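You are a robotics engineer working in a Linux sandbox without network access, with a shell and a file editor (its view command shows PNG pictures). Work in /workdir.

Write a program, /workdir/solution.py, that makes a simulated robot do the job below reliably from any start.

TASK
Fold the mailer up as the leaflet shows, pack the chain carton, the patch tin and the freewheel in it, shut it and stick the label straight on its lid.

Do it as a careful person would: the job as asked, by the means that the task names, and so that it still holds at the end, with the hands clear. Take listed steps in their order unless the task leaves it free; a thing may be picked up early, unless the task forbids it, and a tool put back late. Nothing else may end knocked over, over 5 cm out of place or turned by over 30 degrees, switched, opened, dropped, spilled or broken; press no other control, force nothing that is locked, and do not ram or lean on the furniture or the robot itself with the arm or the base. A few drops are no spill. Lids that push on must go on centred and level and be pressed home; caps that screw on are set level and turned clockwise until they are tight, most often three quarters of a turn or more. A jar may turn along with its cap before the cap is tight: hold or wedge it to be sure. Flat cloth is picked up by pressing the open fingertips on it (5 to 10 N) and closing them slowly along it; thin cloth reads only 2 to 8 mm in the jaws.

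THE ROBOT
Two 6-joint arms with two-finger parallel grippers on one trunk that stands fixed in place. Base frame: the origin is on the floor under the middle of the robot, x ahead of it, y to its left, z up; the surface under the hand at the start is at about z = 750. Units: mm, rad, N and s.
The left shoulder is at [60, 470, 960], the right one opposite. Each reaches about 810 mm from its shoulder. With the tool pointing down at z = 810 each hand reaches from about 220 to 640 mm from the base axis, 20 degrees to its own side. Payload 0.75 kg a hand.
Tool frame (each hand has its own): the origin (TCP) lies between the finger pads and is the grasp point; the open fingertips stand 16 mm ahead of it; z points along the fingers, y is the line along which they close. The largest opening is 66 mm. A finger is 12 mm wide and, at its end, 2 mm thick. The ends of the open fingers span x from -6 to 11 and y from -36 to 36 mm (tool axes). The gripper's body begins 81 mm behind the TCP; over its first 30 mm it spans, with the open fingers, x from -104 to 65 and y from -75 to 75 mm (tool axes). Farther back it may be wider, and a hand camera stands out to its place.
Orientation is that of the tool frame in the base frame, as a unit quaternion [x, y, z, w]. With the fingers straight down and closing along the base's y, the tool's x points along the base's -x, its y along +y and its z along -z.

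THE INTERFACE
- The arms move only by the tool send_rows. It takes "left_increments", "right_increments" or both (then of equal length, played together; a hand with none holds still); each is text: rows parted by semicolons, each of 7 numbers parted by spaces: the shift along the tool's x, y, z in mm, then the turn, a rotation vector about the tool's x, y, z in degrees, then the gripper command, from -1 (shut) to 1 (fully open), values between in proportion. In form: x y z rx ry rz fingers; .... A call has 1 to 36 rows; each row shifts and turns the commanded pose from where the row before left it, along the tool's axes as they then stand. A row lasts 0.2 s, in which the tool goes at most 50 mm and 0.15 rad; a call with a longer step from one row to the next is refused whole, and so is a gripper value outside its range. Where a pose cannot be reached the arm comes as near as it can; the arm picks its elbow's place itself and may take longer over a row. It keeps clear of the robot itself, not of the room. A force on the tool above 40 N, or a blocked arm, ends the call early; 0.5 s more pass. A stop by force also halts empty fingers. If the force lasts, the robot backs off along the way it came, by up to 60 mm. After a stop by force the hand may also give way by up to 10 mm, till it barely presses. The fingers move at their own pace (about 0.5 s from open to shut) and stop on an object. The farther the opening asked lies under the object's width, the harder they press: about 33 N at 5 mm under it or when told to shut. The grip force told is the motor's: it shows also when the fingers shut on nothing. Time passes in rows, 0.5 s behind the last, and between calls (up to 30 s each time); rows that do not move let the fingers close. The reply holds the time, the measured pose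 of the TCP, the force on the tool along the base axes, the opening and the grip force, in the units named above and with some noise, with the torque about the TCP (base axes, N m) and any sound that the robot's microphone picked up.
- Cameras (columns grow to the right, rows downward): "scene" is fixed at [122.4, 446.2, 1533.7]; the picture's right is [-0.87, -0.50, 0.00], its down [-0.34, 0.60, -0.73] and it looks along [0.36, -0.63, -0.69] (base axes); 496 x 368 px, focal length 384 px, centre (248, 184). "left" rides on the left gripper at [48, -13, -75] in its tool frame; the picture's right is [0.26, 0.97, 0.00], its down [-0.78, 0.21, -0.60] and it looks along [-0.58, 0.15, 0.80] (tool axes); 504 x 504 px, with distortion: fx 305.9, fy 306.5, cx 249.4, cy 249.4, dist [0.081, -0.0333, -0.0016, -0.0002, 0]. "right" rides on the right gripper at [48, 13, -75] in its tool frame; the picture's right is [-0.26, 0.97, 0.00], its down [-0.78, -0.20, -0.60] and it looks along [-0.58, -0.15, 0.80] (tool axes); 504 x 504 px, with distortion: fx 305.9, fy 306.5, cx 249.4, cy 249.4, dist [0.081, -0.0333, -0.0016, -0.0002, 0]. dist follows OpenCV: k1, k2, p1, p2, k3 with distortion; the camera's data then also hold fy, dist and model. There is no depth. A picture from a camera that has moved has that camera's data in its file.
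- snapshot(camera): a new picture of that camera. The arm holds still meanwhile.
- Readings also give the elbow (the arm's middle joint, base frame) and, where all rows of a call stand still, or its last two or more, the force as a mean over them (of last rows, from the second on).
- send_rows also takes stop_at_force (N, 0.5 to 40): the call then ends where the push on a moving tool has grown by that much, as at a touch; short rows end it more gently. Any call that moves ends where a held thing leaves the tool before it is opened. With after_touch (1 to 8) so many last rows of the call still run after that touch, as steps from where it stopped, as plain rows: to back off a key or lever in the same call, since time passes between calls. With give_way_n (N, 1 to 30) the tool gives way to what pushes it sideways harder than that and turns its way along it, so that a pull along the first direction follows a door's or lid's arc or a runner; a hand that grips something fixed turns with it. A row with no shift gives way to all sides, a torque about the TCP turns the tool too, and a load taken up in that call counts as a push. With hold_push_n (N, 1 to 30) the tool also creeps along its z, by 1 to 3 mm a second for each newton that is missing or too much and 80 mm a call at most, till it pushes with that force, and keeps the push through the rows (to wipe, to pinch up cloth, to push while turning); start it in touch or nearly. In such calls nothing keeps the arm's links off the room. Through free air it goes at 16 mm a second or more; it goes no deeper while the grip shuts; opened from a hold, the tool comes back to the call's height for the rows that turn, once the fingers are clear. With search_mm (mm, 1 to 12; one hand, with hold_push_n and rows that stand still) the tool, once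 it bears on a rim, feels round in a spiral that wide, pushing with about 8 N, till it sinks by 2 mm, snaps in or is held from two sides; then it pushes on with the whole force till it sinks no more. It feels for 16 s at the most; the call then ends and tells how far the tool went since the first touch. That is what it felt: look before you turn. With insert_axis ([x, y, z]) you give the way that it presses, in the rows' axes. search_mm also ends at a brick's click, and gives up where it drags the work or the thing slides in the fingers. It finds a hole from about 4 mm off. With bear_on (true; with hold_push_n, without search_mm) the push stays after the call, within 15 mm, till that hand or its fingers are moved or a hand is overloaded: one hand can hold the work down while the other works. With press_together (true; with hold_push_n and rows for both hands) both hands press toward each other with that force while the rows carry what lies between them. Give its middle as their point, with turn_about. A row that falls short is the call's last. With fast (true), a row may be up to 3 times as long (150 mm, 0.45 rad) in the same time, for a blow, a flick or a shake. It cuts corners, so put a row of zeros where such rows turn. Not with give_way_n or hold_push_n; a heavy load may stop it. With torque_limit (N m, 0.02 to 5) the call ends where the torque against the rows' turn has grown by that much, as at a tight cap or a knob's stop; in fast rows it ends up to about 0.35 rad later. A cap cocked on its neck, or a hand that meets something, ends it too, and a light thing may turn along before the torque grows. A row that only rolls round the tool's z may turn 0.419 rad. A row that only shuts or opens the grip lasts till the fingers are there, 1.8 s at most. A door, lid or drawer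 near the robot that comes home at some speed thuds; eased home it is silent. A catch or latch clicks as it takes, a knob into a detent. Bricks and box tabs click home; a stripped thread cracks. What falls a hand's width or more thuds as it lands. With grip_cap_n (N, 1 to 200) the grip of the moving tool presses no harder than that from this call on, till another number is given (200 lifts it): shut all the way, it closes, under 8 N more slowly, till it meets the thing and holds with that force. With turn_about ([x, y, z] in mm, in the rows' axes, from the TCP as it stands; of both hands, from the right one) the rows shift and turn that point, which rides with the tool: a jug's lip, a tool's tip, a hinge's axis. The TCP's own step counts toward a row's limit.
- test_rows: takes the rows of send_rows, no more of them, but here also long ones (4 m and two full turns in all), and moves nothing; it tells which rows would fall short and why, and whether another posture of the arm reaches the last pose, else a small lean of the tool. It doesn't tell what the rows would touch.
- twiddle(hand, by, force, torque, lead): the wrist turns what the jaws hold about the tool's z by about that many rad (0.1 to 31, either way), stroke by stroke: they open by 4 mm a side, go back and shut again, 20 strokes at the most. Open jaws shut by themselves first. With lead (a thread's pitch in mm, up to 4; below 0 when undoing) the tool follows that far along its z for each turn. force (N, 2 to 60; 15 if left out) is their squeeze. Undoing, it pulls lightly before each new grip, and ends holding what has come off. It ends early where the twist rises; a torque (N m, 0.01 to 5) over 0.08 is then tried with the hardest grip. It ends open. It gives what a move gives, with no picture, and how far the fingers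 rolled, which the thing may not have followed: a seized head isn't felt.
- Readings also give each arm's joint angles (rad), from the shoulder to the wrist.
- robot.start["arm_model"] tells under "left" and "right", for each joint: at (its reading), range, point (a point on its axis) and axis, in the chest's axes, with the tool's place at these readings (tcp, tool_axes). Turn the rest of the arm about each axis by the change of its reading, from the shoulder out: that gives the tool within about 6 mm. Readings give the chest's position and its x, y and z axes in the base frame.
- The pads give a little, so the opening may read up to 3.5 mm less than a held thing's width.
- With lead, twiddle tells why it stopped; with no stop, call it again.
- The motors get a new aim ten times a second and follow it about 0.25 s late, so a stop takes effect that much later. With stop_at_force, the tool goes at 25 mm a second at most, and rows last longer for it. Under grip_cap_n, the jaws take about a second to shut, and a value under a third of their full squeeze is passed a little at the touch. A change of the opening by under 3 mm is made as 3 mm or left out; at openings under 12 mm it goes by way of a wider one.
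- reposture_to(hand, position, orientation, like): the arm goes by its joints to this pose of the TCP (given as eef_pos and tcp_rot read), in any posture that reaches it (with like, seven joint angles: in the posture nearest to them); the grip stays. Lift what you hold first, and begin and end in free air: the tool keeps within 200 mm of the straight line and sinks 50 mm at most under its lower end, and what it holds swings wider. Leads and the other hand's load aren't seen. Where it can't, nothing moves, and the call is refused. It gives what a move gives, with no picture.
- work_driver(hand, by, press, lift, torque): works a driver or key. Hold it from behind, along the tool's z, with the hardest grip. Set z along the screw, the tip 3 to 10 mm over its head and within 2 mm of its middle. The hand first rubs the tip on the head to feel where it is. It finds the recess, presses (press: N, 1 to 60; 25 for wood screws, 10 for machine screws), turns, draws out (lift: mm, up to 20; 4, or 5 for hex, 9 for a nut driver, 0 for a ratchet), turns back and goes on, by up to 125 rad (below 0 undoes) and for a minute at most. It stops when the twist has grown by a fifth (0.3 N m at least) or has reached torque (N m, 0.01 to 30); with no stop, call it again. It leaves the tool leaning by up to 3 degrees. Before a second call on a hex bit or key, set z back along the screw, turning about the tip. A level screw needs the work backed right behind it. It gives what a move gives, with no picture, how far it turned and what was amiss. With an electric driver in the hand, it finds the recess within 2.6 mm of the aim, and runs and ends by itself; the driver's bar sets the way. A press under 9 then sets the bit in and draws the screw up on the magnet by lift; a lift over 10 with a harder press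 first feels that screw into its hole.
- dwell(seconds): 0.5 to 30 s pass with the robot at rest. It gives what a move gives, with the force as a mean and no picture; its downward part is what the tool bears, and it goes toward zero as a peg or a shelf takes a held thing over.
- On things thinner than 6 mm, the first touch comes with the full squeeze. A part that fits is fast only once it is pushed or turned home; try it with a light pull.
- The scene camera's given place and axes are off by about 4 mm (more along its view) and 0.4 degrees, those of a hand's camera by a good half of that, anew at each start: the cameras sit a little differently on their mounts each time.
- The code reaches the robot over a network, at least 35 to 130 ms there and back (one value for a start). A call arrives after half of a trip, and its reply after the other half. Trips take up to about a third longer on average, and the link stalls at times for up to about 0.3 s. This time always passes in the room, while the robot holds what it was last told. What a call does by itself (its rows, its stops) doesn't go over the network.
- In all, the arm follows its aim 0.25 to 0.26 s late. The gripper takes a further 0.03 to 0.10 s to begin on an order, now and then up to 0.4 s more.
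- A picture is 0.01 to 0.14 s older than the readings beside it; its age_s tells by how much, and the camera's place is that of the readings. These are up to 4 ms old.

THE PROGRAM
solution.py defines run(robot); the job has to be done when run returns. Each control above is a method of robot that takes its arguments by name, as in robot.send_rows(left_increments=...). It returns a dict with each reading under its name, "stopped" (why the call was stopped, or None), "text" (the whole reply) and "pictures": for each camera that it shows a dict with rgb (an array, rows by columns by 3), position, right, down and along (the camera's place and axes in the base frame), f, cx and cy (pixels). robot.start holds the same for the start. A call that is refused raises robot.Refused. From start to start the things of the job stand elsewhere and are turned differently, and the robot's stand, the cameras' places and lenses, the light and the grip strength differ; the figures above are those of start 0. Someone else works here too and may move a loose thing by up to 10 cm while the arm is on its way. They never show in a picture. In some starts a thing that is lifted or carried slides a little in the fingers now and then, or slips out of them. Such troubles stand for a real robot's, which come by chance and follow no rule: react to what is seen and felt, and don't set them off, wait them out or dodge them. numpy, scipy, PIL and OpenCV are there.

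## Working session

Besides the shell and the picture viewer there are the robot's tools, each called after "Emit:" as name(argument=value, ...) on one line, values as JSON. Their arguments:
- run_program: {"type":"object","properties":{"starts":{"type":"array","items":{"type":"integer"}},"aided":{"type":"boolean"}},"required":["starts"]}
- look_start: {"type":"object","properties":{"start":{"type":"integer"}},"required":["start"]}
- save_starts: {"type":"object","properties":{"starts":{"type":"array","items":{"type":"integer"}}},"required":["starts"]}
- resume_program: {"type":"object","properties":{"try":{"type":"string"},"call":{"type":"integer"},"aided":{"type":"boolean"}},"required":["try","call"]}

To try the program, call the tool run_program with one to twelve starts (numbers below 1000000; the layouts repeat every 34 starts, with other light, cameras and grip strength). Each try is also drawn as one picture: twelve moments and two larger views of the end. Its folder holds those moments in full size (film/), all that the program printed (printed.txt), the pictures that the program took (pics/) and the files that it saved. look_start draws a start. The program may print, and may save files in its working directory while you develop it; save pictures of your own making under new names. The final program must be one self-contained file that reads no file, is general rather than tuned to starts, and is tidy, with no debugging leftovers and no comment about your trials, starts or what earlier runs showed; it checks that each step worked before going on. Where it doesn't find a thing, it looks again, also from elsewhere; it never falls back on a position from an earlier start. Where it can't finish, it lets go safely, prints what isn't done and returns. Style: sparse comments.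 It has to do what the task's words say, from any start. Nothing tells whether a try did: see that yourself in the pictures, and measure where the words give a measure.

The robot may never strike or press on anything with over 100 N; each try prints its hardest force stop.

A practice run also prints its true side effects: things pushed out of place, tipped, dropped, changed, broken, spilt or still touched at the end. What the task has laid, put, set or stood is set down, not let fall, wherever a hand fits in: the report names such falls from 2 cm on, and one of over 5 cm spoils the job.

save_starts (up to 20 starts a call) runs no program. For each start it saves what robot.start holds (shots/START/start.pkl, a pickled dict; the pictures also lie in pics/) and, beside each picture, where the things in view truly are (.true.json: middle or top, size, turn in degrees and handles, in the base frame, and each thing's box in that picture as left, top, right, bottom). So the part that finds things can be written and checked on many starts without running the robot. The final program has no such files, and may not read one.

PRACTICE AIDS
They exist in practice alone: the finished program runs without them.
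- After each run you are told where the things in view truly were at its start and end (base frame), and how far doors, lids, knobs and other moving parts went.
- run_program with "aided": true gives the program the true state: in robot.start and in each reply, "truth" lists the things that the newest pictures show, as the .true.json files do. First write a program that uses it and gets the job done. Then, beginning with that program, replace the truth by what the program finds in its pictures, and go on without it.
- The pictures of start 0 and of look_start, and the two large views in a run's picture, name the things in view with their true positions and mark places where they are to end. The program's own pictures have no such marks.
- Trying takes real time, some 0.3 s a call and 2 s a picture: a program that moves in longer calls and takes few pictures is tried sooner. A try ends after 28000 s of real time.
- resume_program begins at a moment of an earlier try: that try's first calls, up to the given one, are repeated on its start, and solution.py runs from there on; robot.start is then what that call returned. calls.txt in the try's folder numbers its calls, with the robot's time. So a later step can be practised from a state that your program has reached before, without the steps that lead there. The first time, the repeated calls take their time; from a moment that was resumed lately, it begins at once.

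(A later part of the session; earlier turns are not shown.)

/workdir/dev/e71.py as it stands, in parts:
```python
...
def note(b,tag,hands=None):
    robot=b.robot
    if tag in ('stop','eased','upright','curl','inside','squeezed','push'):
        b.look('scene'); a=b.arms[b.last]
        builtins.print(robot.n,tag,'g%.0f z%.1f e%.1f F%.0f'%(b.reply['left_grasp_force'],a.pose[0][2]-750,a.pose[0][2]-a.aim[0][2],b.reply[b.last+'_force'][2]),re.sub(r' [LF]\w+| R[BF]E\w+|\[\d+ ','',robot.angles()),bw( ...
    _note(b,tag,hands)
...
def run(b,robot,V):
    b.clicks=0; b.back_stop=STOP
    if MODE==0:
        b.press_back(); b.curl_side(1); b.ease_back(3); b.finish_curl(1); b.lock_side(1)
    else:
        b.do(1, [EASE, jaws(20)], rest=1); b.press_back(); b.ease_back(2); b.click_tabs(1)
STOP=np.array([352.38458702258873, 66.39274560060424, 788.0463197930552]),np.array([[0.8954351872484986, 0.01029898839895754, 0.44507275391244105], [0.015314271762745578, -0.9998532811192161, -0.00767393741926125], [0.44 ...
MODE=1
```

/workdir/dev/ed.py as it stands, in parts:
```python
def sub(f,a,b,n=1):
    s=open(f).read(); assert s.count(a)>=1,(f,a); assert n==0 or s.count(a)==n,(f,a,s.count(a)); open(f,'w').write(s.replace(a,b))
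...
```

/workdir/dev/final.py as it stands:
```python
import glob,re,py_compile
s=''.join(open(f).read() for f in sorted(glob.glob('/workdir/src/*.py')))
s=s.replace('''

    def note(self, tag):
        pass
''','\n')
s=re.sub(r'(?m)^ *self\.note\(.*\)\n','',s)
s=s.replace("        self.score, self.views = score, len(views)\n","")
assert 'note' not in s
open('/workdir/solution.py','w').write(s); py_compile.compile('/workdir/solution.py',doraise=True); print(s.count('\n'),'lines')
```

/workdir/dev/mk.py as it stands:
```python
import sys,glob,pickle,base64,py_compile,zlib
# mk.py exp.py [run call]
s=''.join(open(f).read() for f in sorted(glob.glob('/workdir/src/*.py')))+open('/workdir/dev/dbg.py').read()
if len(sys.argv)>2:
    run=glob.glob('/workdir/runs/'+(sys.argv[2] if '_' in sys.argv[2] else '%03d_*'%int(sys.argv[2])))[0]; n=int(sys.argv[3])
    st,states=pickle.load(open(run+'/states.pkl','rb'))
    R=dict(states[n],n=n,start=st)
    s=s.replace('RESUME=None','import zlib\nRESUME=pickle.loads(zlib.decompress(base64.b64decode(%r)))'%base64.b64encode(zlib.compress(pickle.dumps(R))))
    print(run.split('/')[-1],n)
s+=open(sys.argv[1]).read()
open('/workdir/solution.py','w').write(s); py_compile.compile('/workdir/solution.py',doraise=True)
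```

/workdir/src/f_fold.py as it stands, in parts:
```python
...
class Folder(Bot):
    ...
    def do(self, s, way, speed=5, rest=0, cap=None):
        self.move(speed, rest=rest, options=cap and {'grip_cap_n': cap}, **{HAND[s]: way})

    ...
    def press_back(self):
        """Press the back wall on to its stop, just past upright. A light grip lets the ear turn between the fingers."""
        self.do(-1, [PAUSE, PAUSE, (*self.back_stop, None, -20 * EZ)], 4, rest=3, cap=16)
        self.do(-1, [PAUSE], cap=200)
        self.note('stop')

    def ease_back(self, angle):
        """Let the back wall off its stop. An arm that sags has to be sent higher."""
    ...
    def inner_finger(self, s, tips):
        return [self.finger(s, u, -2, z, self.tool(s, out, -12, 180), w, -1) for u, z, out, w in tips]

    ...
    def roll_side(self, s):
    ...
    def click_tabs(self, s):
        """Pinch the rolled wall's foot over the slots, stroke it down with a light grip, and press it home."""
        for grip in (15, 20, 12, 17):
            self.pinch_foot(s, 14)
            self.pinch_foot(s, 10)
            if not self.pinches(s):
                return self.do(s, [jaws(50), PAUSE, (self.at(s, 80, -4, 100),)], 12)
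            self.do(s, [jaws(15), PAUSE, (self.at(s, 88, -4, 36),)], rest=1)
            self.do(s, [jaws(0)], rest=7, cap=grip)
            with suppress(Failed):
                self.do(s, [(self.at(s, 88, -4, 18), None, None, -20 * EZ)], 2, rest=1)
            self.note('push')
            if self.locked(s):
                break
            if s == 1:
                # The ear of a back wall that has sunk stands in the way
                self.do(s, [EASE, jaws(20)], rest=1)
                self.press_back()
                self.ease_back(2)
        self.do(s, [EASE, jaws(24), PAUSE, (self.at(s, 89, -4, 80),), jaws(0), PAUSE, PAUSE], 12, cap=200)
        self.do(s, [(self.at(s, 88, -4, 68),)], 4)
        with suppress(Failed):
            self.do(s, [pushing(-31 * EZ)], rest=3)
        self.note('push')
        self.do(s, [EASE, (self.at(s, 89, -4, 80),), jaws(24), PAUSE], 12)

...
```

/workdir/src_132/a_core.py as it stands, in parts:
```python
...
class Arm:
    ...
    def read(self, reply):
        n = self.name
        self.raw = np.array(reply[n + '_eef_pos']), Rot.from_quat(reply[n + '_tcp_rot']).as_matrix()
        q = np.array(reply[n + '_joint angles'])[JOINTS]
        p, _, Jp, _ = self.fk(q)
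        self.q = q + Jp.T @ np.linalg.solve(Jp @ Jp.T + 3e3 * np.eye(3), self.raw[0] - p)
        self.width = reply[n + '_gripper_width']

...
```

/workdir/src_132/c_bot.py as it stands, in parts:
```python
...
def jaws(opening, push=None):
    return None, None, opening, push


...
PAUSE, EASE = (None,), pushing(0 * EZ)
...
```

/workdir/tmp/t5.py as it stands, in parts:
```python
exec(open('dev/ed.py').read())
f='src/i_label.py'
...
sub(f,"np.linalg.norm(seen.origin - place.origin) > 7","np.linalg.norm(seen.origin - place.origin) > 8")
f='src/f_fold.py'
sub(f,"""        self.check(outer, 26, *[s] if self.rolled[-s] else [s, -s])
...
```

View /workdir/tmp/m.png

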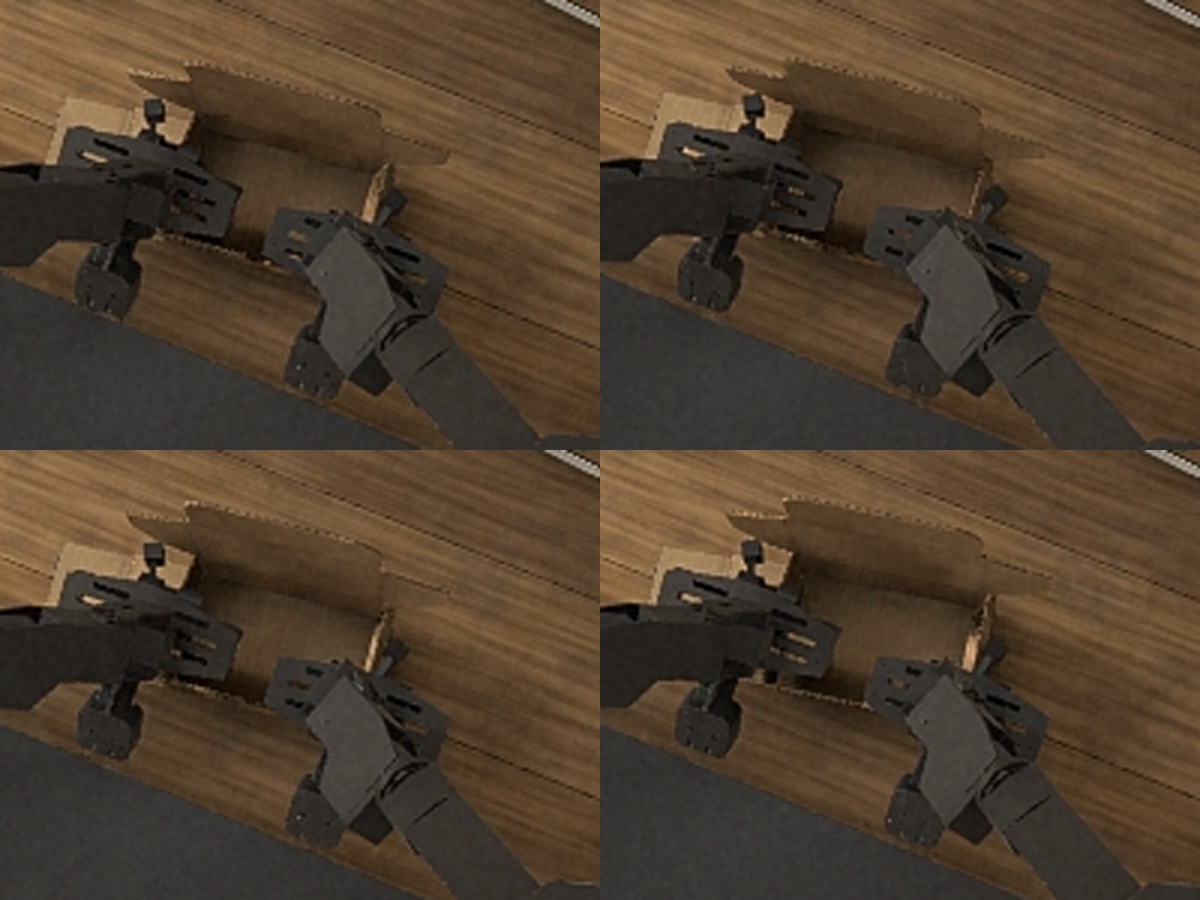

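```bash
cd /workdir && python - <<'E'
s=open('dev/e71.py').read()
s=s.replace("""    else:
        b.do(1, [EASE""","""    elif MODE==2:
        b.do(1, [EASE, jaws(24), PAUSE]+b.inner_finger(1,[(66,18,0,40),(62,28,3,50)]),6, rest=1,cap=200); b.note('curl')
        b.press_back(); b.ease_back(2); b.roll_side(1)
        b.press_back=lambda:0; b.ease_back=lambda a:0
        b.click_tabs(1)
    else:
        b.do(1, [EASE""").replace('MODE=1\n','MODE=2\n')
s=s.replace("'squeezed','push')","'squeezed','push','low')")
open('dev/e71.py','w').write(s)
E
tail -3 dev/e71.py | cut -c1-50; python dev/mk.py dev/e71.py 132_start269 262
```

```text
        b.do(1, [EASE, jaws(20)], rest=1); b.press
STOP=np.array([352.38458702258873, 66.392745600604
MODE=2
132_start269 262
```

Emit:
resume_program(try="132_start269", call=262, aided=true)

```text
start 269: the program crashed; ended at 864 s after 54 calls; force stops 0; side effects: spares box left back ear is still touched; spares box right inner is still touched; picture: runs/135_start269/film.png
truly, at the start (base frame, mm): mailer middle [253.0, -145.0, 751.0], turned -99.0 degrees; chain carton middle [482.0, 60.0, 759.0], turned 132.0 degrees; mailer inside top [257.0, -145.0, 753.0], turned -99.0 degrees; patch tin middle [522.0, 202.0, 758.0], turned -163.0 degrees; freewheel middle [278.0, 139.0, 758.0], turned 103.0 degrees; label middle [443.0, -397.0, 825.0], turned -94.0 degrees; mailer left inner wall middle [284.0, 47.0, 751.0], turned to 0.0 degrees (shut 90.0, open 0.0); mailer left wall top middle [279.0, 13.0, 751.0], turned to 0.0 degrees (shut 90.0, open 0.0); mailer left back ear middle [357.0, -45.0, 751.0], turned to 0.0 degrees (shut 90.0, open 0.0); mailer left outer wall middle [273.0, -21.0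, 751.0], turned to -0.0 degrees (shut 90.0, open 0.0); mailer left lid wing middle [442.0, -69.0, 751.0], turned to 0.0 degrees (shut 90.0, open 0.0); mailer left front ear middle [186.0, -17.0, 751.0], turned to -0.0 degrees (shut 90.0, open 0.0); mailer back wall middle [340.0, -159.0, 751.0], turned to -0.0 degrees (shut 90.0, open 0.0); mailer right back ear middle [320.0, -272.0, 751.0], turned to 0.0 degrees (shut 90.0, open 0.0); mailer lid middle [425.0, -173.0, 751.0], turned to -0.0 degrees (shut 90.0, open 0.0); mailer right lid wing middle [409.0, -277.0, 751.0], turned to 0.0 degrees (shut 90.0, open 0.0)
truly, at the end (base frame, mm): mailer middle [334.0, -26.0, 751.0], turned -83.0 degrees; chain carton middle [491.0, 293.0, 759.0], turned 180.0 degrees; mailer inside top [338.0, -26.0, 753.0], turned -83.0 degrees; patch tin middle [522.0, 202.0, 758.0], turned -163.0 degrees; freewheel middle [605.0, 282.0, 758.0], turned 144.0 degrees; label middle [443.0, -397.0, 825.0], turned -94.0 degrees; mailer left back ear middle [353.0, 70.0, 781.0], turned to 83.9 degrees (shut 90.0, open 0.0); mailer right inner wall middle [347.0, -127.0, 816.0], turned to 73.0 degrees (shut 90.0, open 0.0); mailer left front ear middle [290.0, 59.0, 783.0], turned to 89.2 degrees (shut 90.0, open 0.0); mailer left outer wall middle [318.0, 98.0, 752.0], turned to 0.8 degrees (shut 90.0, open 0.0); mailer right front ear middle [313.0, -119.0, 783.0], turned to 91.1 degrees (shut 90.0, open 0.0); mailer right wall top middle [351.0, -157.0, 805.0], turned to 40.2 degrees (shut 90.0, open 0.0); mailer left wall top middle [314.0, 133.0, 752.0], turned to -0.1 degrees (shut 90.0, open 0.0); mailer left lid wing middle [374.0, 85.0, 870.0], turned to 0.2 degrees (shut 90.0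, open 0.0); mailer right lid wing middle [402.0, -123.0, 870.0], turned to -1.4 degrees (shut 90.0, open 0.0); mailer back wall middle [390.0, -19.0, 783.0], turned to 91.5 degrees (shut 90.0, open 0.0)
truly, parts that move: mailer left inner wall turns from 90 (shut) to 0 (open) degrees: 0 at the start, 0 to 0 on the way, 0 at the end; mailer left wall top turns from 90 (shut) to 0 (open) degrees: 0 at the start, -0.1 to 0 on the way, -0.1 at the end; mailer left back ear turns from 90 (shut) to 0 (open) degrees: 0 at the start, 0 to 86.9 on the way, 83.9 at the end; mailer left outer wall turns from 90 (shut) to 0 (open) degrees: -0 at the start, -0 to 1.7 on the way, 0.8 at the end; mailer left lid wing turns from 90 (shut) to 0 (open) degrees: 0 at the start, 0 to 0.3 on the way, 0.2 at the end; mailer left front ear turns from 90 (shut) to 0 (open) degrees: -0 at the start, -0 to 89.4 on the way, 89.2 at the end; mailer back wall turns from 90 (shut) to 0 (open) degrees: -0 at the start, -0 to 91.5 on the way, 91.5 at the end; mailer right back ear turns from 90 (shut) to 0 (open) degrees: 0 at the start, 0 to 0 on the way, 0 at the end
264 curl g33 z24.5 e-2.2 F-4 -27 753 y-84 t2] BW79 RIW96 ROW88 RWT53 B82 0
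267 stop g33 z33.7 e-4.4 F20 -28 751 y-83 t0] BW91 RIW96 ROW87 RWT52 B92 0
269 eased g34 z34.1 e-0.8 F6 -28 751 y-83 t0] BW90 RIW96 ROW87 RWT52 B91 0
272 curl g33 z36.0 e-1.2 F-5 -28 751 y-83 t0] BW90 RIW92 ROW86 RWT48 B90 0
275 squeezed g33 z16.7 e-2.3 F-6 -25 751 y-84 t0] BW90 RIW114 ROW90 RWT62 B91 0
277 low g33 z16.0 e2.0 F5 -24 751 y-84 t0] BW90 RIW116 ROW90 RWT64 B90 0
279 low g33 z12.7 e2.7 F14 -24 751 y-84 t0] BW90 RIW115 ROW90 RWT65 B90 0
283 push g32 z26.3 e8.3 F30 -25 751 y-83 t0] BW90 RIW112 ROW90 RWT68 B91 0
286 low g33 z16.2 e2.2 F0 -22 751 y-84 t0] BW91 RIW116 ROW90 RWT64 B91 0
288 low g33 z12.6 e2.6 F9 -23 751 y-83 t0] BW91 RIW115 ROW90 RWT65 B90 0
292 push g33 z24.3 e6.3 F30 -25 751 y-83 t0] BW91 RIW114 ROW90 RWT66 B92 0
295 low g33 z15.0 e1.0 F-3 -21 751 y-83 t0] BW91 RIW118 ROW90 RWT62 B91 0
297 low g32 z12.2 e2.2 F12 -23 751 y-83 t0] BW91 RIW116 ROW90 RWT64 B91 0
301 push g32 z18.0 e0.0 F18 -25 751 y-82 t0] BW91 RIW118 ROW90 RWT62 B91 0
304 low g33 z16.0 e2.0 F-2 -21 751 y-83 t0] BW91 RIW118 ROW90 RWT62 B92 0
306 low g34 z11.6 e1.6 F12 -22 751 y-83 t0] BW91 RIW116 ROW90 RWT64 B91 0
310 push g33 z26.2 e8.2 F32 -24 751 y-83 t0] BW91 RIW118 ROW90 RWT62 B92 0
315 push g33 z67.5 e-0.5 F30 -26 751 y-83 t0] RIW81 ROW50 RWT39 B90 0
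END 316 863.4 [334 -26 751 y-83 t0] BW92 LBE84 LFE89 RIW73 ROW52 RWT40
Traceback (most recent call last):
  File "solution.py", line 2277, in run
    finally: print('END',robot.n,b.reply['clock'],robot.angles() if 'mailer' in robot.T else ''); robot.save()
                                                                                                  ~~~~~~~~~~^^
  File "solution.py", line 2252, in save
    pickle.dump(s.log,open('log.pkl','wb')); pickle.dump((st,s.states),open('states.pkl','wb'))
                                             ~~~~~~~~~~~^^^^^^^^^^^^^^^^^^^^^^^^^^^^^^^^^^^^^^^
AttributeError: Can't get local object 'run.<locals>.<lambda>'
```

```bash
cd /workdir && python - <<'E'
exec(open('dev/ed.py').read())
sub('src/f_fold.py' if False else 'f_fold.py',"""            if s == 1:
                # The ear of a back wall that has sunk stands in the way
                self.do(s, [EASE, jaws(20)], rest=1)
                self.press_back()
                self.ease_back(2)
""","")
E
cat dev/ed.py; grep -n "has sunk" src/f_fold.py
```

```text
def sub(f,a,b,n=1):
    s=open(f).read(); assert s.count(a)>=1,(f,a); assert n==0 or s.count(a)==n,(f,a,s.count(a)); open(f,'w').write(s.replace(a,b))
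def between(f,a,b,new):
    s=open(f).read(); i=s.index(a); j=s.index(b,i) if b else len(s); open(f,'w').write(s[:i]+new+s[j:])
398:                # The ear of a back wall that has sunk stands in the wayTraceback (most recent call last):
  File "<stdin>", line 2, in <module>
  File "<string>", line 2, in sub
FileNotFoundError: [Errno 2] No such file or directory: 'f_fold.py'
```

```bash
cd /workdir && python - <<'E'
exec(open('dev/ed.py').read())
sub('src/f_fold.py',"""            if s == 1:
                # The ear of a back wall that has sunk stands in the way
                self.do(s, [EASE, jaws(20)], rest=1)
                self.press_back()
                self.ease_back(2)
""","")
E
python dev/final.py; python dev/unused.py; awk 'length>120' solution.py | wc -l; sed -n 1,700p solution.py
```

```text
2151 lines
0
"""Folds a flat mailer, packs three things in it, shuts it and labels it. Units are mm, N and s."""
import re
from collections import namedtuple
from contextlib import suppress
from functools import cached_property
from itertools import product

import cv2
import numpy as np
from scipy.ndimage import gaussian_filter1d
from scipy.optimize import least_squares
from scipy.spatial.transform import Rotation as Rot

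TABLE = 750.0
HANDS = ('left', 'right')
SIDE = {'left': -1, 'right': 1}
JOINTS = [0, 1, 3, 4, 5, 6]
EX, EY, EZ = np.eye(3)


class Failed(Exception):
    pass


def vec(*v):
    return np.array(v, float)


def unit(v):
    v = np.asarray(v, float)
    return v / np.linalg.norm(v)


def sind(deg):
    return np.sin(np.radians(deg))


def cosd(deg):
    return np.cos(np.radians(deg))


def expm(w):
    a = np.sqrt(w @ w)
    if a < 1e-12:
        return np.eye(3)
    x, y, z = w / a
    K = np.array([[0, -z, y], [z, 0, -x], [-y, x, 0]])
    return np.eye(3) + np.sin(a) * K + (1 - np.cos(a)) * K @ K


def logm(R):
    return Rot.from_matrix(R).as_rotvec()


def rot(axis, deg):
    return expm(unit(axis) * np.radians(deg))


def frame(z, y):
    z = unit(z)
    y = unit(np.asarray(y, float) - z * np.dot(y, z))
    return np.column_stack([np.cross(y, z), y, z])


def cross(a, b):
    return a[..., [1, 2, 0]] * b[..., [2, 0, 1]] - a[..., [2, 0, 1]] * b[..., [1, 2, 0]]


TIP = vec(4.7, 0, 16)
# The gripper's bulk behind its fingertips, as boxes in the tool's axes
BULK = np.array([((-25, -76, -117), (21, 76, -90)), ((-120, -23, -157), (-70, 23, -110)),
                 ((-80, -38, -215), (30, 38, -117)), ((20, -28, -112), (64, 28, -88))], float)
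TRUNK_EDGE = np.array([(x, y, z) for x, z in ((178, 838), (178, 808), (148, 838)) for y in range(-600, 600, 12)], float)


def gap(p, R, points):
    """The least distance of points from the bulk of a hand at a pose."""
    local = ((points - p) @ R)[:, None]
    return np.linalg.norm(local - np.clip(local, BULK[:, 0], BULK[:, 1]), axis=2).min()


class Arm:
    """Kinematics of one arm. Poses are those of the point between the fingertips."""
    STIFFNESS = vec(150, 320, 330, 50, 115, 30) * 1000

    def __init__(self, name, start):
        self.name = name
        m = start['arm_model'][name]
        self.at = np.array(m['at'])[JOINTS]
        self.limits = np.array(m['range'])[JOINTS]
        self.axes = np.array([unit(m['axis'][j]) for j in JOINTS])
        self.points = np.array(m['point'])[JOINTS] + vec(0, 0, round(start['chest position'][2]))
        self.tcp = np.array(m['tcp']) + vec(0, 0, round(start['chest position'][2]))
        self.tool = Rot.from_matrix(np.array(m['tool_axes']).T).as_matrix()
        self.offset = np.zeros(6)
        self.mount = np.zeros(6)
        self.balance = np.ones(3)
        self.read(start)
        self.opening = 66.0
        self.settle()

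    def settle(self):
        """Take the measured pose as the commanded one."""
        self.cmd, self.push = self.raw, np.zeros(3)
        self.goal = self.q.copy()
        self.lag = np.zeros(6)

    def stall(self):
        """Take it that the command has stopped short where the arm is."""
        self.goal = self.q.copy()
        self.cmd = self.fk(self.q - self.lag)[:2]

    def fk(self, q):
        R, t = np.eye(3), np.zeros(3)
        axes, points = np.empty((6, 3)), np.empty((6, 3))
        for j in range(6):
            axes[j], points[j] = R @ self.axes[j], R @ self.points[j] + t
            Q = expm(axes[j] * (q[j] - self.at[j]))
            R, t = Q @ R, Q @ (t - points[j]) + points[j]
        p = R @ self.tcp + t
        return p, R @ self.tool, cross(axes, p - points).T, axes.T

    def true(self, q):
        p, R, Jp, Jr = self.fk(q + self.offset)
        return p + R @ TIP, R, Jp + cross(Jr.T, R @ TIP).T, Jr

    def ik(self, p, R, q):
        q = q.copy()
        for _ in range(40):
            p0, R0, Jp, Jr = self.true(q)
            e = np.r_[p - p0, 200 * logm(R @ R0.T)]
            if np.abs(e).max() < .02:
                break
            J = np.vstack([Jp, 200 * Jr])
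            d = np.linalg.solve(J.T @ J + np.eye(6), J.T @ e)
            q += d * min(1, .3 / np.abs(d).max())
        return q, np.abs(e).max()

    def posture(self, p, R):
        """Joint angles for a pose, with the elbow up and the wrist unflipped; None if out of reach."""
        for roll in (0, 2, -2):
            q, miss = self.ik(p, R, vec(np.arctan2(*(p - self.points[0])[1::-1]), .4, 1.3, 0, 1.2, roll))
            if q[4] < 0:
                q[3:] = q[3] + np.pi, -q[4], q[5] + np.pi
            q[3:] = (q[3:] + np.pi) % (2 * np.pi) - np.pi
            if miss < 1 and self.margin(q) > 0:
                return q
        return None

    def margin(self, q):
        """How far the joints are from their limits, less a little for safety."""
        return min((q - self.limits[:, 0]).min(), (self.limits[:, 1] - q).min()) - .03

    def read(self, reply):
        n = self.name
        self.raw = np.array(reply[n + '_eef_pos']), Rot.from_quat(reply[n + '_tcp_rot']).as_matrix()
        q = np.array(reply[n + '_joint angles'])[JOINTS]
        p, _, Jp, _ = self.fk(q)
        self.q = q + Jp.T @ np.linalg.solve(Jp @ Jp.T + 3e3 * np.eye(3), self.raw[0] - p)
        self.width = reply[n + '_gripper_width']

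    @property
    def pose(self):
        return self.true(self.q)[:2]

    @property
    def aim(self):
        return self.true(self.goal)[:2]

    def friction(self, q):
        """How far the joints rest off their command after turning up and after turning down."""
        p, R = self.fk(q)[:2]
        reach = np.linalg.norm((p - 200 * R[:, 2] - self.points[1])[:2]) - 450
        return vec(-2.5, -11 + .028 * reach, -8, -2, 0, -3) / 1000, vec(2.5, 27 + .075 * reach, 7.5, 2, 7, 3) / 1000

    def trim(self, gain):
        """Put a miss in free air down to the command, so that the next row makes up for it."""
        p0, R0 = self.fk(self.goal)[:2]
        p1, R1 = self.fk(self.goal + gain * (self.q - self.goal))[:2]
        self.cmd = self.cmd[0] + p1 - p0, R1 @ R0.T @ self.cmd[1]

    def row(self, q, opening, push):
        """One row towards joint angles q, leading each joint by its friction and by what it takes to push."""
        lo, hi = self.friction(q)
        self.lag = np.clip(self.lag - (q - self.goal) * (hi - lo) / .004, lo, hi)
        self.goal, self.opening, self.push = q, opening, push
        p1, R1 = self.fk(q - self.lag + push @ self.true(q)[2] / self.STIFFNESS)[:2]
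        p0, R0 = self.cmd
        shift, turn = R0.T @ (p1 - p0), logm(R0.T @ R1)
        shift *= min(1, 49.5 / max(np.linalg.norm(shift), 1e-9))
        turn *= min(1, .148 / max(np.linalg.norm(turn), 1e-9))
        row = np.round(np.r_[shift, np.degrees(turn), opening / 33 - 1], 3)
        self.cmd = p0 + R0 @ row[:3], R0 @ expm(np.radians(row[3:6]))
        return ' '.join('%.3f' % x for x in row)


def camera_pose(pic):
    R = np.column_stack([pic['right'], pic['down'], pic['along']])
    return np.array(pic['position'], float), Rot.from_matrix(R).as_matrix()


def project(pic, X, pose):
    c = (np.asarray(X, float) - pose[0]) @ pose[1]
    z = np.maximum(c[..., 2], 1e-3)
    x, y = c[..., 0] / z, c[..., 1] / z
    if 'dist' in pic:
        k1, k2, p1, p2, k3 = pic['dist']
        r2 = np.minimum(x * x + y * y, 2.0)
        k = 1 + k1 * r2 + k2 * r2 ** 2 + k3 * r2 ** 3
        x, y = x * k + 2 * p1 * x * y + p2 * (r2 + 2 * x * x), y * k + p1 * (r2 + 2 * y * y) + 2 * p2 * x * y
    return np.clip(np.stack([pic['f'] * x + pic['cx'], pic.get('fy', pic['f']) * y + pic['cy']], -1), -9999, 9999)


def sample(img, px):
    px = px.astype(np.float32)
    shape = px.shape[:-1]
    px = px.reshape(shape[0], -1, 2)
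    return cv2.remap(img, px[..., 0], px[..., 1], cv2.INTER_LINEAR).reshape(shape + img.shape[2:])


def nudge(pose, x):
    return pose[0] + x[:3], expm(x[3:6]) @ pose[1]


# The flat blank in its own frame: x to the right, y towards the lid, in mm.
CARD = 2.6
HALF_OUTLINE = [
    (0, 287.3), (58, 287.3), (63, 286), (70.5, 281.5), (76.5, 273), (77.5, 255), (77.5, 230.5), (82.5, 230),
    (82.5, 223), (136.3, 204.3), (136.3, 169.5), (126, 154), (115, 139), (104, 129), (93, 123.5), (82.5, 121.5),
    (82.5, 120), (90.3, 120), (90.3, 118), (118.5, 116), (142.5, 102), (142.5, 63), (139.5, 60), (139.5, 58),
    (156.3, 58), (156.3, 54), (163, 53.5), (224.3, 50.5), (224.3, -50.5), (163, -53.5), (156.3, -54), (156.3, -58),
    (139.5, -58), (139.5, -60), (142.5, -63), (142.5, -102), (118.5, -116), (90.3, -118), (90.3, -119.3),
    (10.5, -119.3), (7.4, -111.9), (0, -108.8)]
OUTLINE = np.array(HALF_OUTLINE + [(-u, v) for u, v in HALF_OUTLINE[-2:0:-1]], float)
RIM, CUT, CREASE = 0, 1, 2


def flat_marks():
    lines = [(a, b, RIM) for a, b in zip(OUTLINE, np.roll(OUTLINE, -1, 0))]
    for s in (-1, 1):
        for t in (-1, 1):
            lines += [((87 * s, 19 * t), (87 * s, 40.5 * t), CUT), ((95 * s, 59 * t), (137 * s, 59 * t), CUT),
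                      ((90 * s, 64 * t), (90 * s, 114 * t), CREASE)]
        lines.append(((81.8 * s, 128), (81.8 * s, 220), CREASE))
    lines += [((-75, v), (75, v), CREASE) for v in (-56.5, 56.5, 119.4, 229.1)]
    marks = []
    for a, b, kind in lines:
        a, d = np.array(a, float), np.subtract(b, a)
        length = np.linalg.norm(d)
        n, d = int(length / 7), d / length
        marks += [(*(a + d * (2 + (i + .5) / n * (length - 4))), -d[1], d[0], kind) for i in range(n)]
    marks = np.array(marks)
    return marks[:, :2], marks[:, 2:4], marks[:, 4].astype(int)


MARKS, MARK_NORMALS, MARK_KINDS = flat_marks()


class Place:
    """A frame that lies on the table."""

    def __init__(self, x, y, yaw):
        self.xyt = vec(x, y, yaw)
        self.origin, self.R = vec(x, y, TABLE), expm(EZ * yaw)

    def __call__(self, p):
        return self.origin + np.asarray(p, float) @ self.R.T

    def turned(self, angle):
        return Place(*(self.xyt + [0, 0, angle]))

    def flat(self, uv, z=CARD):
        return self.origin + uv @ self.R[:, :2].T + EZ * z

    def local(self, p):
        return (p - self.origin) @ self.R


def card_contrast(pic):
    """Log brightness in which card stands out from wood, and where either is in view."""
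    rgb = pic['rgb'].astype(np.float32) + 8
    soft = cv2.GaussianBlur(rgb, (0, 0), 1.5)
    brown = ((np.log(soft[..., 0] / soft[..., 2]) > .24) & (soft[..., 0] > 60)).astype(np.uint8)
    brown = cv2.morphologyEx(brown, cv2.MORPH_CLOSE, np.ones((9, 9), np.uint8))
    brown = cv2.erode(brown, np.ones((5, 5), np.uint8), borderValue=0)
    return np.log(rgb[..., 2] * .7 + rgb[..., 1] * .3), brown.astype(np.float32)


def search_blank(pic, pose, guess, reach, turn, count=1):
    """The likeliest places of the flat blank round a guess, by its outline."""
    grey, usable = card_contrast(pic)
    res, k = 3.0, int(reach / 3)
    axis = np.arange(-110 - k, 111 + k) * res
    px = project(pic, guess.flat(np.stack(np.meshgrid(axis, axis), -1)), pose)
    seen = cv2.erode((sample(usable, px) > .99).astype(np.uint8), np.ones((3, 3), np.uint8))
    gy, gx = np.gradient(sample(cv2.GaussianBlur(grey, (0, 0), 1.0), px))
    weight = seen / (np.hypot(gx, gy) + .05)
    gx, gy = (cv2.GaussianBlur(g * weight, (0, 0), 1.5) for g in (gx, gy))
    found = []
    for a in np.radians(np.arange(-turn, turn + .1, 2)):
        R = expm(EZ * a)[:2, :2]
        cells = np.round(MARKS[MARK_KINDS == RIM] @ R.T / res).astype(int) + 110
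        score = np.zeros((2 * k + 1, 2 * k + 1), np.float32)
        for (i, j), n in zip(cells, MARK_NORMALS[MARK_KINDS == RIM] @ R.T):
            score -= gx[j:j + 2 * k + 1, i:i + 2 * k + 1] * n[0] + gy[j:j + 2 * k + 1, i:i + 2 * k + 1] * n[1]
        j, i = np.unravel_index(score.argmax(), score.shape)
        found.append((score[j, i], Place(*guess.flat(vec(i - k, j - k) * res)[:2], guess.xyt[2] + a)))
    return [place for _, place in sorted(found, key=lambda f: -f[0])[:count]]


def fit_camera(pic, pose, place, radii=(14, 10, 6, 4, 3, 2.5)):
    """The camera pose that puts the blank's lines on those in the picture, its weight, and the share that fits."""
    grey, usable = card_contrast(pic)
    grey = cv2.GaussianBlur(grey, (0, 0), .7)
    along = MARK_NORMALS[:, ::-1] * [1, -1]
    origin, rows = pose[0], np.arange(len(MARKS))
    for radius in radii:
        s = np.linspace(-1, 1, 41) * (radius + 3)
        ds = s[1] - s[0]
        uv = (MARKS[:, None, None] + s[:, None, None] * MARK_NORMALS[:, None, None]
              + np.linspace(-2.5, 2.5, 5)[:, None] * along[:, None, None])
        px = project(pic, place.flat(uv), pose)
        profile, seen = sample(grey, px).mean(2), sample(usable, px).min(2) > .9
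        step = -gaussian_filter1d(profile, .8 / ds, order=1, mode='nearest') / ds
        line = gaussian_filter1d(profile, 1.5 / ds, order=2, mode='nearest', truncate=6) / ds ** 2 * 2
        r = np.where((MARK_KINDS == RIM)[:, None], step, line) * (np.abs(s) <= radius) * seen
        k = np.clip(r.argmax(1), 1, len(s) - 2)
        a, b, c = r[rows, k - 1], r[rows, k], r[rows, k + 1]
        seen = seen[:, 14:27].all(1)
        good = (a > 0) & (c > 0) & (b > np.where(MARK_KINDS == CREASE, .008, .025)) & seen
        good &= (MARK_KINDS != CREASE) | (radius < 7)
        if good.sum() < 20:
            return pose, np.zeros((6, 6)), 0, 0.0
        offset = s[k] + ds * .5 * (a - c) / np.minimum(a - 2 * b + c, -1e-9)
        X = place.flat(MARKS[good])
        hit = project(pic, place.flat((MARKS + offset[:, None] * MARK_NORMALS)[good]), pose)
        t = project(pic, place.flat((MARKS + along)[good]), pose) - project(pic, X, pose)
        normal = t[:, ::-1] * [1, -1] / np.maximum(np.linalg.norm(t, axis=1), 1e-9)[:, None]
        fit = least_squares(
            lambda x: np.r_[((project(pic, X, nudge(pose, x)) - hit) * normal).sum(1), (pose[0] + x[:3] - origin) / 60],
            np.zeros(6), x_scale=[1, 1, 1, .003, .003, .003], loss='cauchy', f_scale=radius / 5, max_nfev=15)
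        pose = nudge(pose, fit.x)
    fitting = int((np.abs(fit.fun[:-3]) < .8).sum())
    return pose, fit.jac.T @ fit.jac, fitting, fitting / seen.sum()


FINGER_SECTIONS = (0, (-5, 5), (0, 2)), (-16, (-11, 10), (1, 8)), (-78, (-34, 32), (6, 32))
FINGER = np.array([(x, y, z) for z, xs, ys in FINGER_SECTIONS for x in xs for y in ys], float)
FINGER_COLOUR = vec(42, 39, 35)
OPEN_FINGERS = np.vstack([(FINGER + 33 * EY) * [1, s, 1] for s in (-1, 1)])


def jaws(opening, push=None):
    return None, None, opening, push


def pushing(force):
    return None, None, None, force


# A way is a list of steps (point, orientation, opening, push); what a step leaves out stays as it is.
PAUSE, EASE = (None,), pushing(0 * EZ)


class View:
    """A picture together with the readings at its time."""

    def __init__(self, pic, arm=None):
        self.pic, self.arm = pic, arm
        if arm:
            self.pic = {**pic, 'rgb': pic['rgb'] * arm.balance}
            self.q, self.width = arm.q.copy(), arm.width
< truncated lines 375-397 >
...      return cv2.erode(np.pad(1 - self.fingers[2:-2, 2:-2], 2), np.ones((9, 9), np.uint8))

    def white_balance(self):
        """The gains that give the grey fingers their usual colour."""
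        colours = self.pic['rgb'][cv2.erode(self.fingers, np.ones((15, 15), np.uint8)) > 0]
        return FINGER_COLOUR / colours[colours.sum(1) <= np.percentile(colours.sum(1), 60)].mean(0)

    @cached_property
    def logs(self):
        return np.log(cv2.GaussianBlur(self.pic['rgb'].astype(np.float32), (0, 0), .7) + 10)

    def flatten(self, image, points):
        """An image's values at a grid of points in the room; NaN where they aren't in view."""
        px = project(self.pic, points, self.pose)
        return np.where(sample(self.free, px) > 0, sample(image.astype(np.float32), px), np.nan)


class Bot:
    def __init__(self, robot):
        self.robot, self.reply, self.clicks, self.busy = robot, robot.start, 0, HANDS
        self.arms = {h: Arm(h, robot.start) for h in HANDS}
        for h, arm in self.arms.items():
            view = View(robot.start['pictures'][h], arm)
            arm.eye, arm.balance = view.eye, view.white_balance()

    def update(self, reply):
        self.reply = reply
        self.clicks += ''.join(re.findall(r'heard:.*', reply.get('text', ''))).count('click')
        for arm in self.arms.values():
            arm.read(reply)

    def look(self, camera):
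        return View(self.robot.snapshot(camera=camera)['pictures'][camera], self.arms.get(camera))

    def move(self, speed=25, turn=6.5, rest=0, options=None, **ways):
        """Play ways for one hand or both; speed is in mm and turn in degrees a row."""
        count = max(len(w) for w in ways.values())
        plans = {h: self.plan((*self.arms[h].aim, self.arms[h].opening, self.arms[h].push), way, count)
                 for h, way in ways.items()}
        steps = np.max([self.steps(plan, speed, turn) for plan in plans.values()], 0)
        paths = {h: self.follow(self.arms[h], self.arms[h].goal, plan, steps) for h, plan in plans.items()}
        self.play({h: p + p[-1:] * rest for h, p in paths.items()}, options)

    def go(self, speed=40, turn=7.5, **ways):
        """A move that ends in free air."""
        self.move(speed, turn, 1, **ways)
        for h in ways:
            self.arms[h].trim(.7)

    def swing(self, **goals):
        """Go by the joints to the given angles."""
        paths = {}
        for h, stops in goals.items():
            arm = self.arms[h]
            q0, paths[h] = arm.goal, []
            for q1 in map(np.array, stops):
                paths[h] += [(q, arm.opening, 0 * EZ) for q in self.by_joints(arm, q0, q1)]
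                q0 = q1
        count = max(len(p) for p in paths.values()) + 1
        self.play({h: p + p[-1:] * (count - len(p)) for h, p in paths.items()})

    def hop(self, height, avoid=None, **goals):
        """Go to poses by way of a height over the table, or higher to pass over the points to avoid."""
        paths = {}
        for h, (p, R, opening) in goals.items():
            arm = self.arms[h]
            for level in TABLE + np.arange(height, height + 151, 25):
                over = np.r_[p[:2], max(p[2], level)]
                q = arm.posture(over, R)
                if q is None:
                    raise Failed('the %s hand cannot reach %s' % (h, np.round(over)))
                rise, across = self.rise(arm, level), []
                lowest = min(over[2], max(arm.aim[0][2], level))
                for x in self.by_joints(arm, rise[-1][0], q):
                    at, axes = arm.true(x)[:2]
                    across.append((arm.ik(at + EZ * max(lowest - at[2], 0), axes, x)[0], opening, 0 * EZ))
                if avoid is None or min(gap(*arm.true(x)[:2], avoid) for x, _, _ in across) > 12:
                    break
            paths[h] = rise + across + self.line(arm, across[-1], [(p,)], 25)
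        count = max(len(p) for p in paths.values()) + 1
        self.play({h: p + p[-1:] * (count - len(p)) for h, p in paths.items()})
        for h in goals:
            self.arms[h].trim(.7)

    def rise(self, arm, level):
        """Straight up, or somewhat towards the shoulder where the arm is stretched out."""
        p = arm.aim[0]
        for back in (0, 30, 60, 90):
            up = p + EZ * max(level - p[2], 0) + back * unit((arm.points[0] - p) * [1, 1, 0])
            with suppress(Failed):
                return self.line(arm, (arm.goal, arm.opening, arm.push), [EASE, (up,)], 30)
        raise Failed('the %s hand cannot rise' % arm.name)

    def line(self, arm, first, way, speed):
        plan = self.plan((*arm.true(first[0])[:2], *first[1:]), way, len(way))
        return self.follow(arm, first[0], plan, self.steps(plan, speed, 7.5))

    @staticmethod
    def plan(first, way, count):
        plan = [first]
        for i in range(count):
            given = (*(way[i] if i < len(way) else PAUSE), None, None, None)
            plan.append(tuple(old if new is None else new for old, new in zip(plan[-1], given)))
        return plan

    @staticmethod
    def steps(plan, speed, turn):
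        rows = [max(np.linalg.norm(p1 - p0) / speed, np.degrees(np.linalg.norm(logm(R1 @ R0.T))) / turn,
                    np.linalg.norm(f1 - f0) / 3) for (p0, R0, _, f0), (p1, R1, _, f1) in zip(plan, plan[1:])]
        return [max(1, int(np.ceil(n - .05))) for n in rows]

    @staticmethod
    def follow(arm, q, plan, steps):
        path, least = [], min(arm.margin(q) - .002, 0)
        for (p0, R0, w0, f0), (p1, R1, w1, f1), n in zip(plan, plan[1:], steps):
            turn = logm(R1 @ R0.T)
            for f in np.arange(1, n + 1) / n:
                q, miss = arm.ik(p0 + (p1 - p0) * f, expm(turn * f) @ R0, q)
                q[5] -= np.clip(q[5] - np.clip(q[5], *arm.limits[5] + [.04, -.04]), -.12, .12)
                if miss > 1 or arm.margin(q) < least:
                    raise Failed('the %s hand cannot reach %s' % (arm.name, np.round(p0 + (p1 - p0) * f)))
                path.append((q, w0 + (w1 - w0) * f, f0 + (f1 - f0) * f))
        return path

    @staticmethod
    def by_joints(arm, q0, q1):
        poses = [arm.fk(q0 + (q1 - q0) * f)[:2] for f in np.linspace(0, 1, 7)]
        n = int(6 * max(max(np.linalg.norm(b[0] - a[0]) / 45, np.linalg.norm(logm(b[1] @ a[1].T)) / .14)
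                        for a, b in zip(poses, poses[1:]))) + 1
        return [q0 + (q1 - q0) * (i + 1) / n for i in range(n)]

    def play(self, paths, options=None):
        """Send the rows. After a jolt on a holding hand, or a row that falls a little short, the rest still runs."""
        self.busy = list(paths)
        holding = {h: (arm.goal, arm.opening, arm.push) for h, arm in self.arms.items() if h not in paths}
        while any(paths.values()):
            rows = {h + '_increments': '; '.join(self.arms[h].row(*x) for x in p[:36]) for h, p in paths.items()}
            try:
                self.update(self.robot.send_rows(**rows, **(options or {})))
            except self.robot.Refused as refusal:
                for h in paths:
                    self.arms[h].stall()
                raise Failed(refusal)
            why, done = self.reply['stopped'], 36
            short = re.search(r'out of reach.*?row (\d+).*?short by ([\d.]+)', self.reply.get('text', ''))
            if why:
                jolted = [h for h in holding if re.search(r'%s hand\): the (force|held)' % h, why)]
                for h in [*paths, *jolted] if 'left the tool' in why else HANDS:
                    self.arms[h].settle()
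                if not jolted and 'left the tool' not in why:
                    raise Failed(why)
                done = int(re.search(r'row (\d+)', why).group(1)) - len(jolted)
                paths = {**paths, **{h: [holding.pop(h)] * max(map(len, paths.values())) for h in jolted}}
            elif short:
                for h in paths:
                    self.arms[h].stall()
                if float(short.group(2)) > 6:
                    raise Failed('a hand is stopped short of its aim')
                done = int(short.group(1))
            paths = {h: p[done:] for h, p in paths.items()}

    def aim_camera(self, hand, target, along, distance, heading):
        """The hand's pose from which its camera looks along a direction at a target."""
        c, C = self.arms[hand].eye
        R = frame(along, heading) @ C.T
        return target - unit(along) * distance - R @ c, R


def calibrate(shots, place):
    """Fit the arms' reading errors and the blank's place to camera poses (view, pose, weight) in the blank's frame."""
    arms = list(dict.fromkeys(view.arm for view, _, _ in shots))
    spread = np.r_[.025, .012, .012, .07, .04, .07, [2.0] * 3, [.004] * 3]
    floor = np.diag(vec(.4, .4, .4, .0012, .0012, .0012) ** 2)
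    whiten = [np.linalg.cholesky(np.linalg.inv(np.linalg.inv(w) + floor)).T for _, _, w in shots]

    def adopt(x):
        for i, arm in enumerate(arms):
            arm.offset, arm.mount = (x[3 + 12 * i:15 + 12 * i] * spread).reshape(2, 6)
        return Place(*(place.xyt + x[:3] * [1, 1, .005]))

    def residuals(x):
        at, out = adopt(x), [x[3:]]
        for arm in arms:
            q = next(view.q for view, _, _ in shots if view.arm is arm)
            out.append((arm.fk(q + arm.offset)[0] - arm.fk(q)[0]) / 6)
        for (view, (c, C), _), W in zip(shots, whiten):
            p, R = view.pose
            out.append(W @ np.r_[at.local(p) - c, logm(at.R.T @ R @ C.T)])
        return np.concatenate(out)

    return adopt(least_squares(residuals, np.zeros(3 + 12 * len(arms)), loss='soft_l1', f_scale=2.5).x)


def measure_blank(view, guess, reach, turn):
    """(view, camera pose in the blank's frame, weight) and the blank's rough place, or None if it isn't seen."""
    pose, home, best = view.pose, Place(0, 0, 0), None
    for place in search_blank(view.pic, pose, guess, reach, turn, 3):
        (c, C), weight, count, share = fit_camera(view.pic, (home(place.local(pose[0])), place.R.T @ pose[1]), home)
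        if count > 70 and share > .55 and (not best or count > best[0]):
            best = count, (view, (home.local(c), C), weight), place
            if share > .75:
                break
    return best and best[1:]


def locate(shot):
    """The blank's place from one camera pose in its frame."""
    view, (c, C), _ = shot
    p, R = view.pose
    yaw = logm(R @ C.T)[2]
    return Place(*(p - expm(EZ * yaw) @ c)[:2], yaw)


def mailer_panels():
    """name: (parent, point on the crease, direction away from the crease, outline in the flat blank)"""
    def both(half):
        return half + [(-u, v) for u, v in half[::-1]]

    panels = {
        'base': (None, (0, 56.5), (0, 1), both([(93.3, -56.5), (93.3, 56.5)])),
        'front': ('base', (0, -56.5), (0, -1),
                  both([(4, -109.6), (9, -114), (10.5, -119.3), (90.3, -119.3), (90.3, -56.5)])),
        'back': ('base', (0, 56.5), (0, 1), both([(90.3, 56.5), (90.3, 119.4)])),
        'lid': ('back', (0, 119.4), (0, 1), both([(82.3, 119.4), (82.3, 229.1)])),
        'flap': ('lid', (0, 229.1), (0, 1),
                 both([(77.5, 229.1), (77.5, 255), (76.5, 273), (70.5, 281.5), (60, 287.3)]))}
    ear = [(90, 60), (139.5, 60), (142.5, 63), (142.5, 102), (118.5, 116), (90, 118)]
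    sides = {
        'front ear': ('front', 90, [(u, -v) for u, v in ear]),
        'back ear': ('back', 90, ear),
        'outer': ('base', 93.3, [(93.3, -58), (156.3, -58), (156.3, 58), (93.3, 58)]),
        'top': ('outer', 156.3, [(156.3, -54), (163.1, -53.5), (163.1, 53.5), (156.3, 54)]),
        'inner': ('top', 163.1, [(163.1, -53.5), (224.3, -50.5), (224.3, 50.5), (163.1, 53.5)]),
        'wing': ('lid', 82,
                 [(82, 121.5), (93, 123.5), (104, 129), (115, 139), (136.3, 169.5), (136.3, 204.3), (82, 223)])}
    for h, s in SIDE.items():
        for name, (parent, crease, outline) in sides.items():
            parent = h + ' ' + parent if parent in sides else parent
            panels[h + ' ' + name] = parent, (crease * s, 0), (s, 0), [(u * s, v) for u, v in outline]
    return {name: (parent, vec(*at, CARD / 2), vec(*away, 0), np.array(outline, float))
            for name, (parent, at, away, outline) in panels.items()}


PANELS = mailer_panels()


def panel_frames(place, folds):
    """For each panel (t, R), so that t + R @ p is where the point p of the flat blank lies. Folds are in degrees."""
    frames = {None: (place.origin, place.R)}
    for name, (parent, at, away, _) in PANELS.items():
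        t, R = frames[parent]
        Q = R @ rot(np.cross(away, EZ), folds.get(name, 0))
        frames[name] = t + R @ at - Q @ at, Q
    return frames


def panel_edges():
    """Points along every panel's outline, with their directions; creases count for the panel nearer the base."""
    points, names = [], []
    for name, (parent, at, away, outline) in PANELS.items():
        for a, b in zip(outline, np.roll(outline, -1, 0)):
            length = np.linalg.norm(b - a)
            if length > 9 and not (parent and np.abs(np.array([a, b]) @ away[:2] - at @ away).max() < .1):
                count = int(length / 6)
                points += [(*(a + (b - a) * (i + .5) / count), CARD / 2, *(b - a) / length, 0) for i in range(count)]
                names += [name] * count
    return np.array(points).reshape(-1, 2, 3), np.array(names)


EDGES, EDGE_PANELS = panel_edges()
PANEL_MAP = np.full((620, 620), -1, np.int32)
for number, (*_, corners) in enumerate(PANELS.values()):
    cv2.fillPoly(PANEL_MAP, [np.round(corners + 310).astype(np.int32)], number)


def carried_by(name):
    """A panel and all that hangs on it."""
    return [name] + [n for child, (parent, *_) in PANELS.items() if parent == name for n in carried_by(child)]


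def outline_points(place, folds):
    frames = panel_frames(place, folds)
    return np.vstack([t + EDGES[EDGE_PANELS == name, 0] @ R.T for name, (t, R) in frames.items() if name])


def visible_edges(eye, place, folds, names):
    """The points and directions of these panels' edges, and which of them no other panel hides."""
    frames = panel_frames(place, folds)
    points, along = [], []
    for name in names:
        t, R = frames[name]
        edges = EDGES[EDGE_PANELS == name]
        points.append(t + edges[:, 0] @ R.T + R[:, 2] * np.sign((eye - t) @ R[:, 2]) * CARD / 2)
        along.append(edges[:, 1] @ R.T)
    points = np.vstack(points)
    open_to_view = np.ones(len(points), bool)
    for number, name in enumerate(PANELS):
        t, R = frames[name]
        a, b = (points - t) @ R, (eye - t) @ R
        share = (CARD / 2 - a[:, 2]) / (b[2] - a[:, 2] + 1e-9)
        i, j = np.clip(np.round(a + share[:, None] * (b - a))[:, :2].T + 310, 0, 619).astype(int)
        open_to_view &= (PANEL_MAP[j, i] != number) | (share * np.linalg.norm(b - a, axis=1) < 3) | (share > 1)
    return points, np.vstack(along), open_to_view


def grid(xs, ys):
```

```bash
cd /workdir && cp solution.py tmp/final_a.py && cp -r src src_136
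```

```text
(no output)
```

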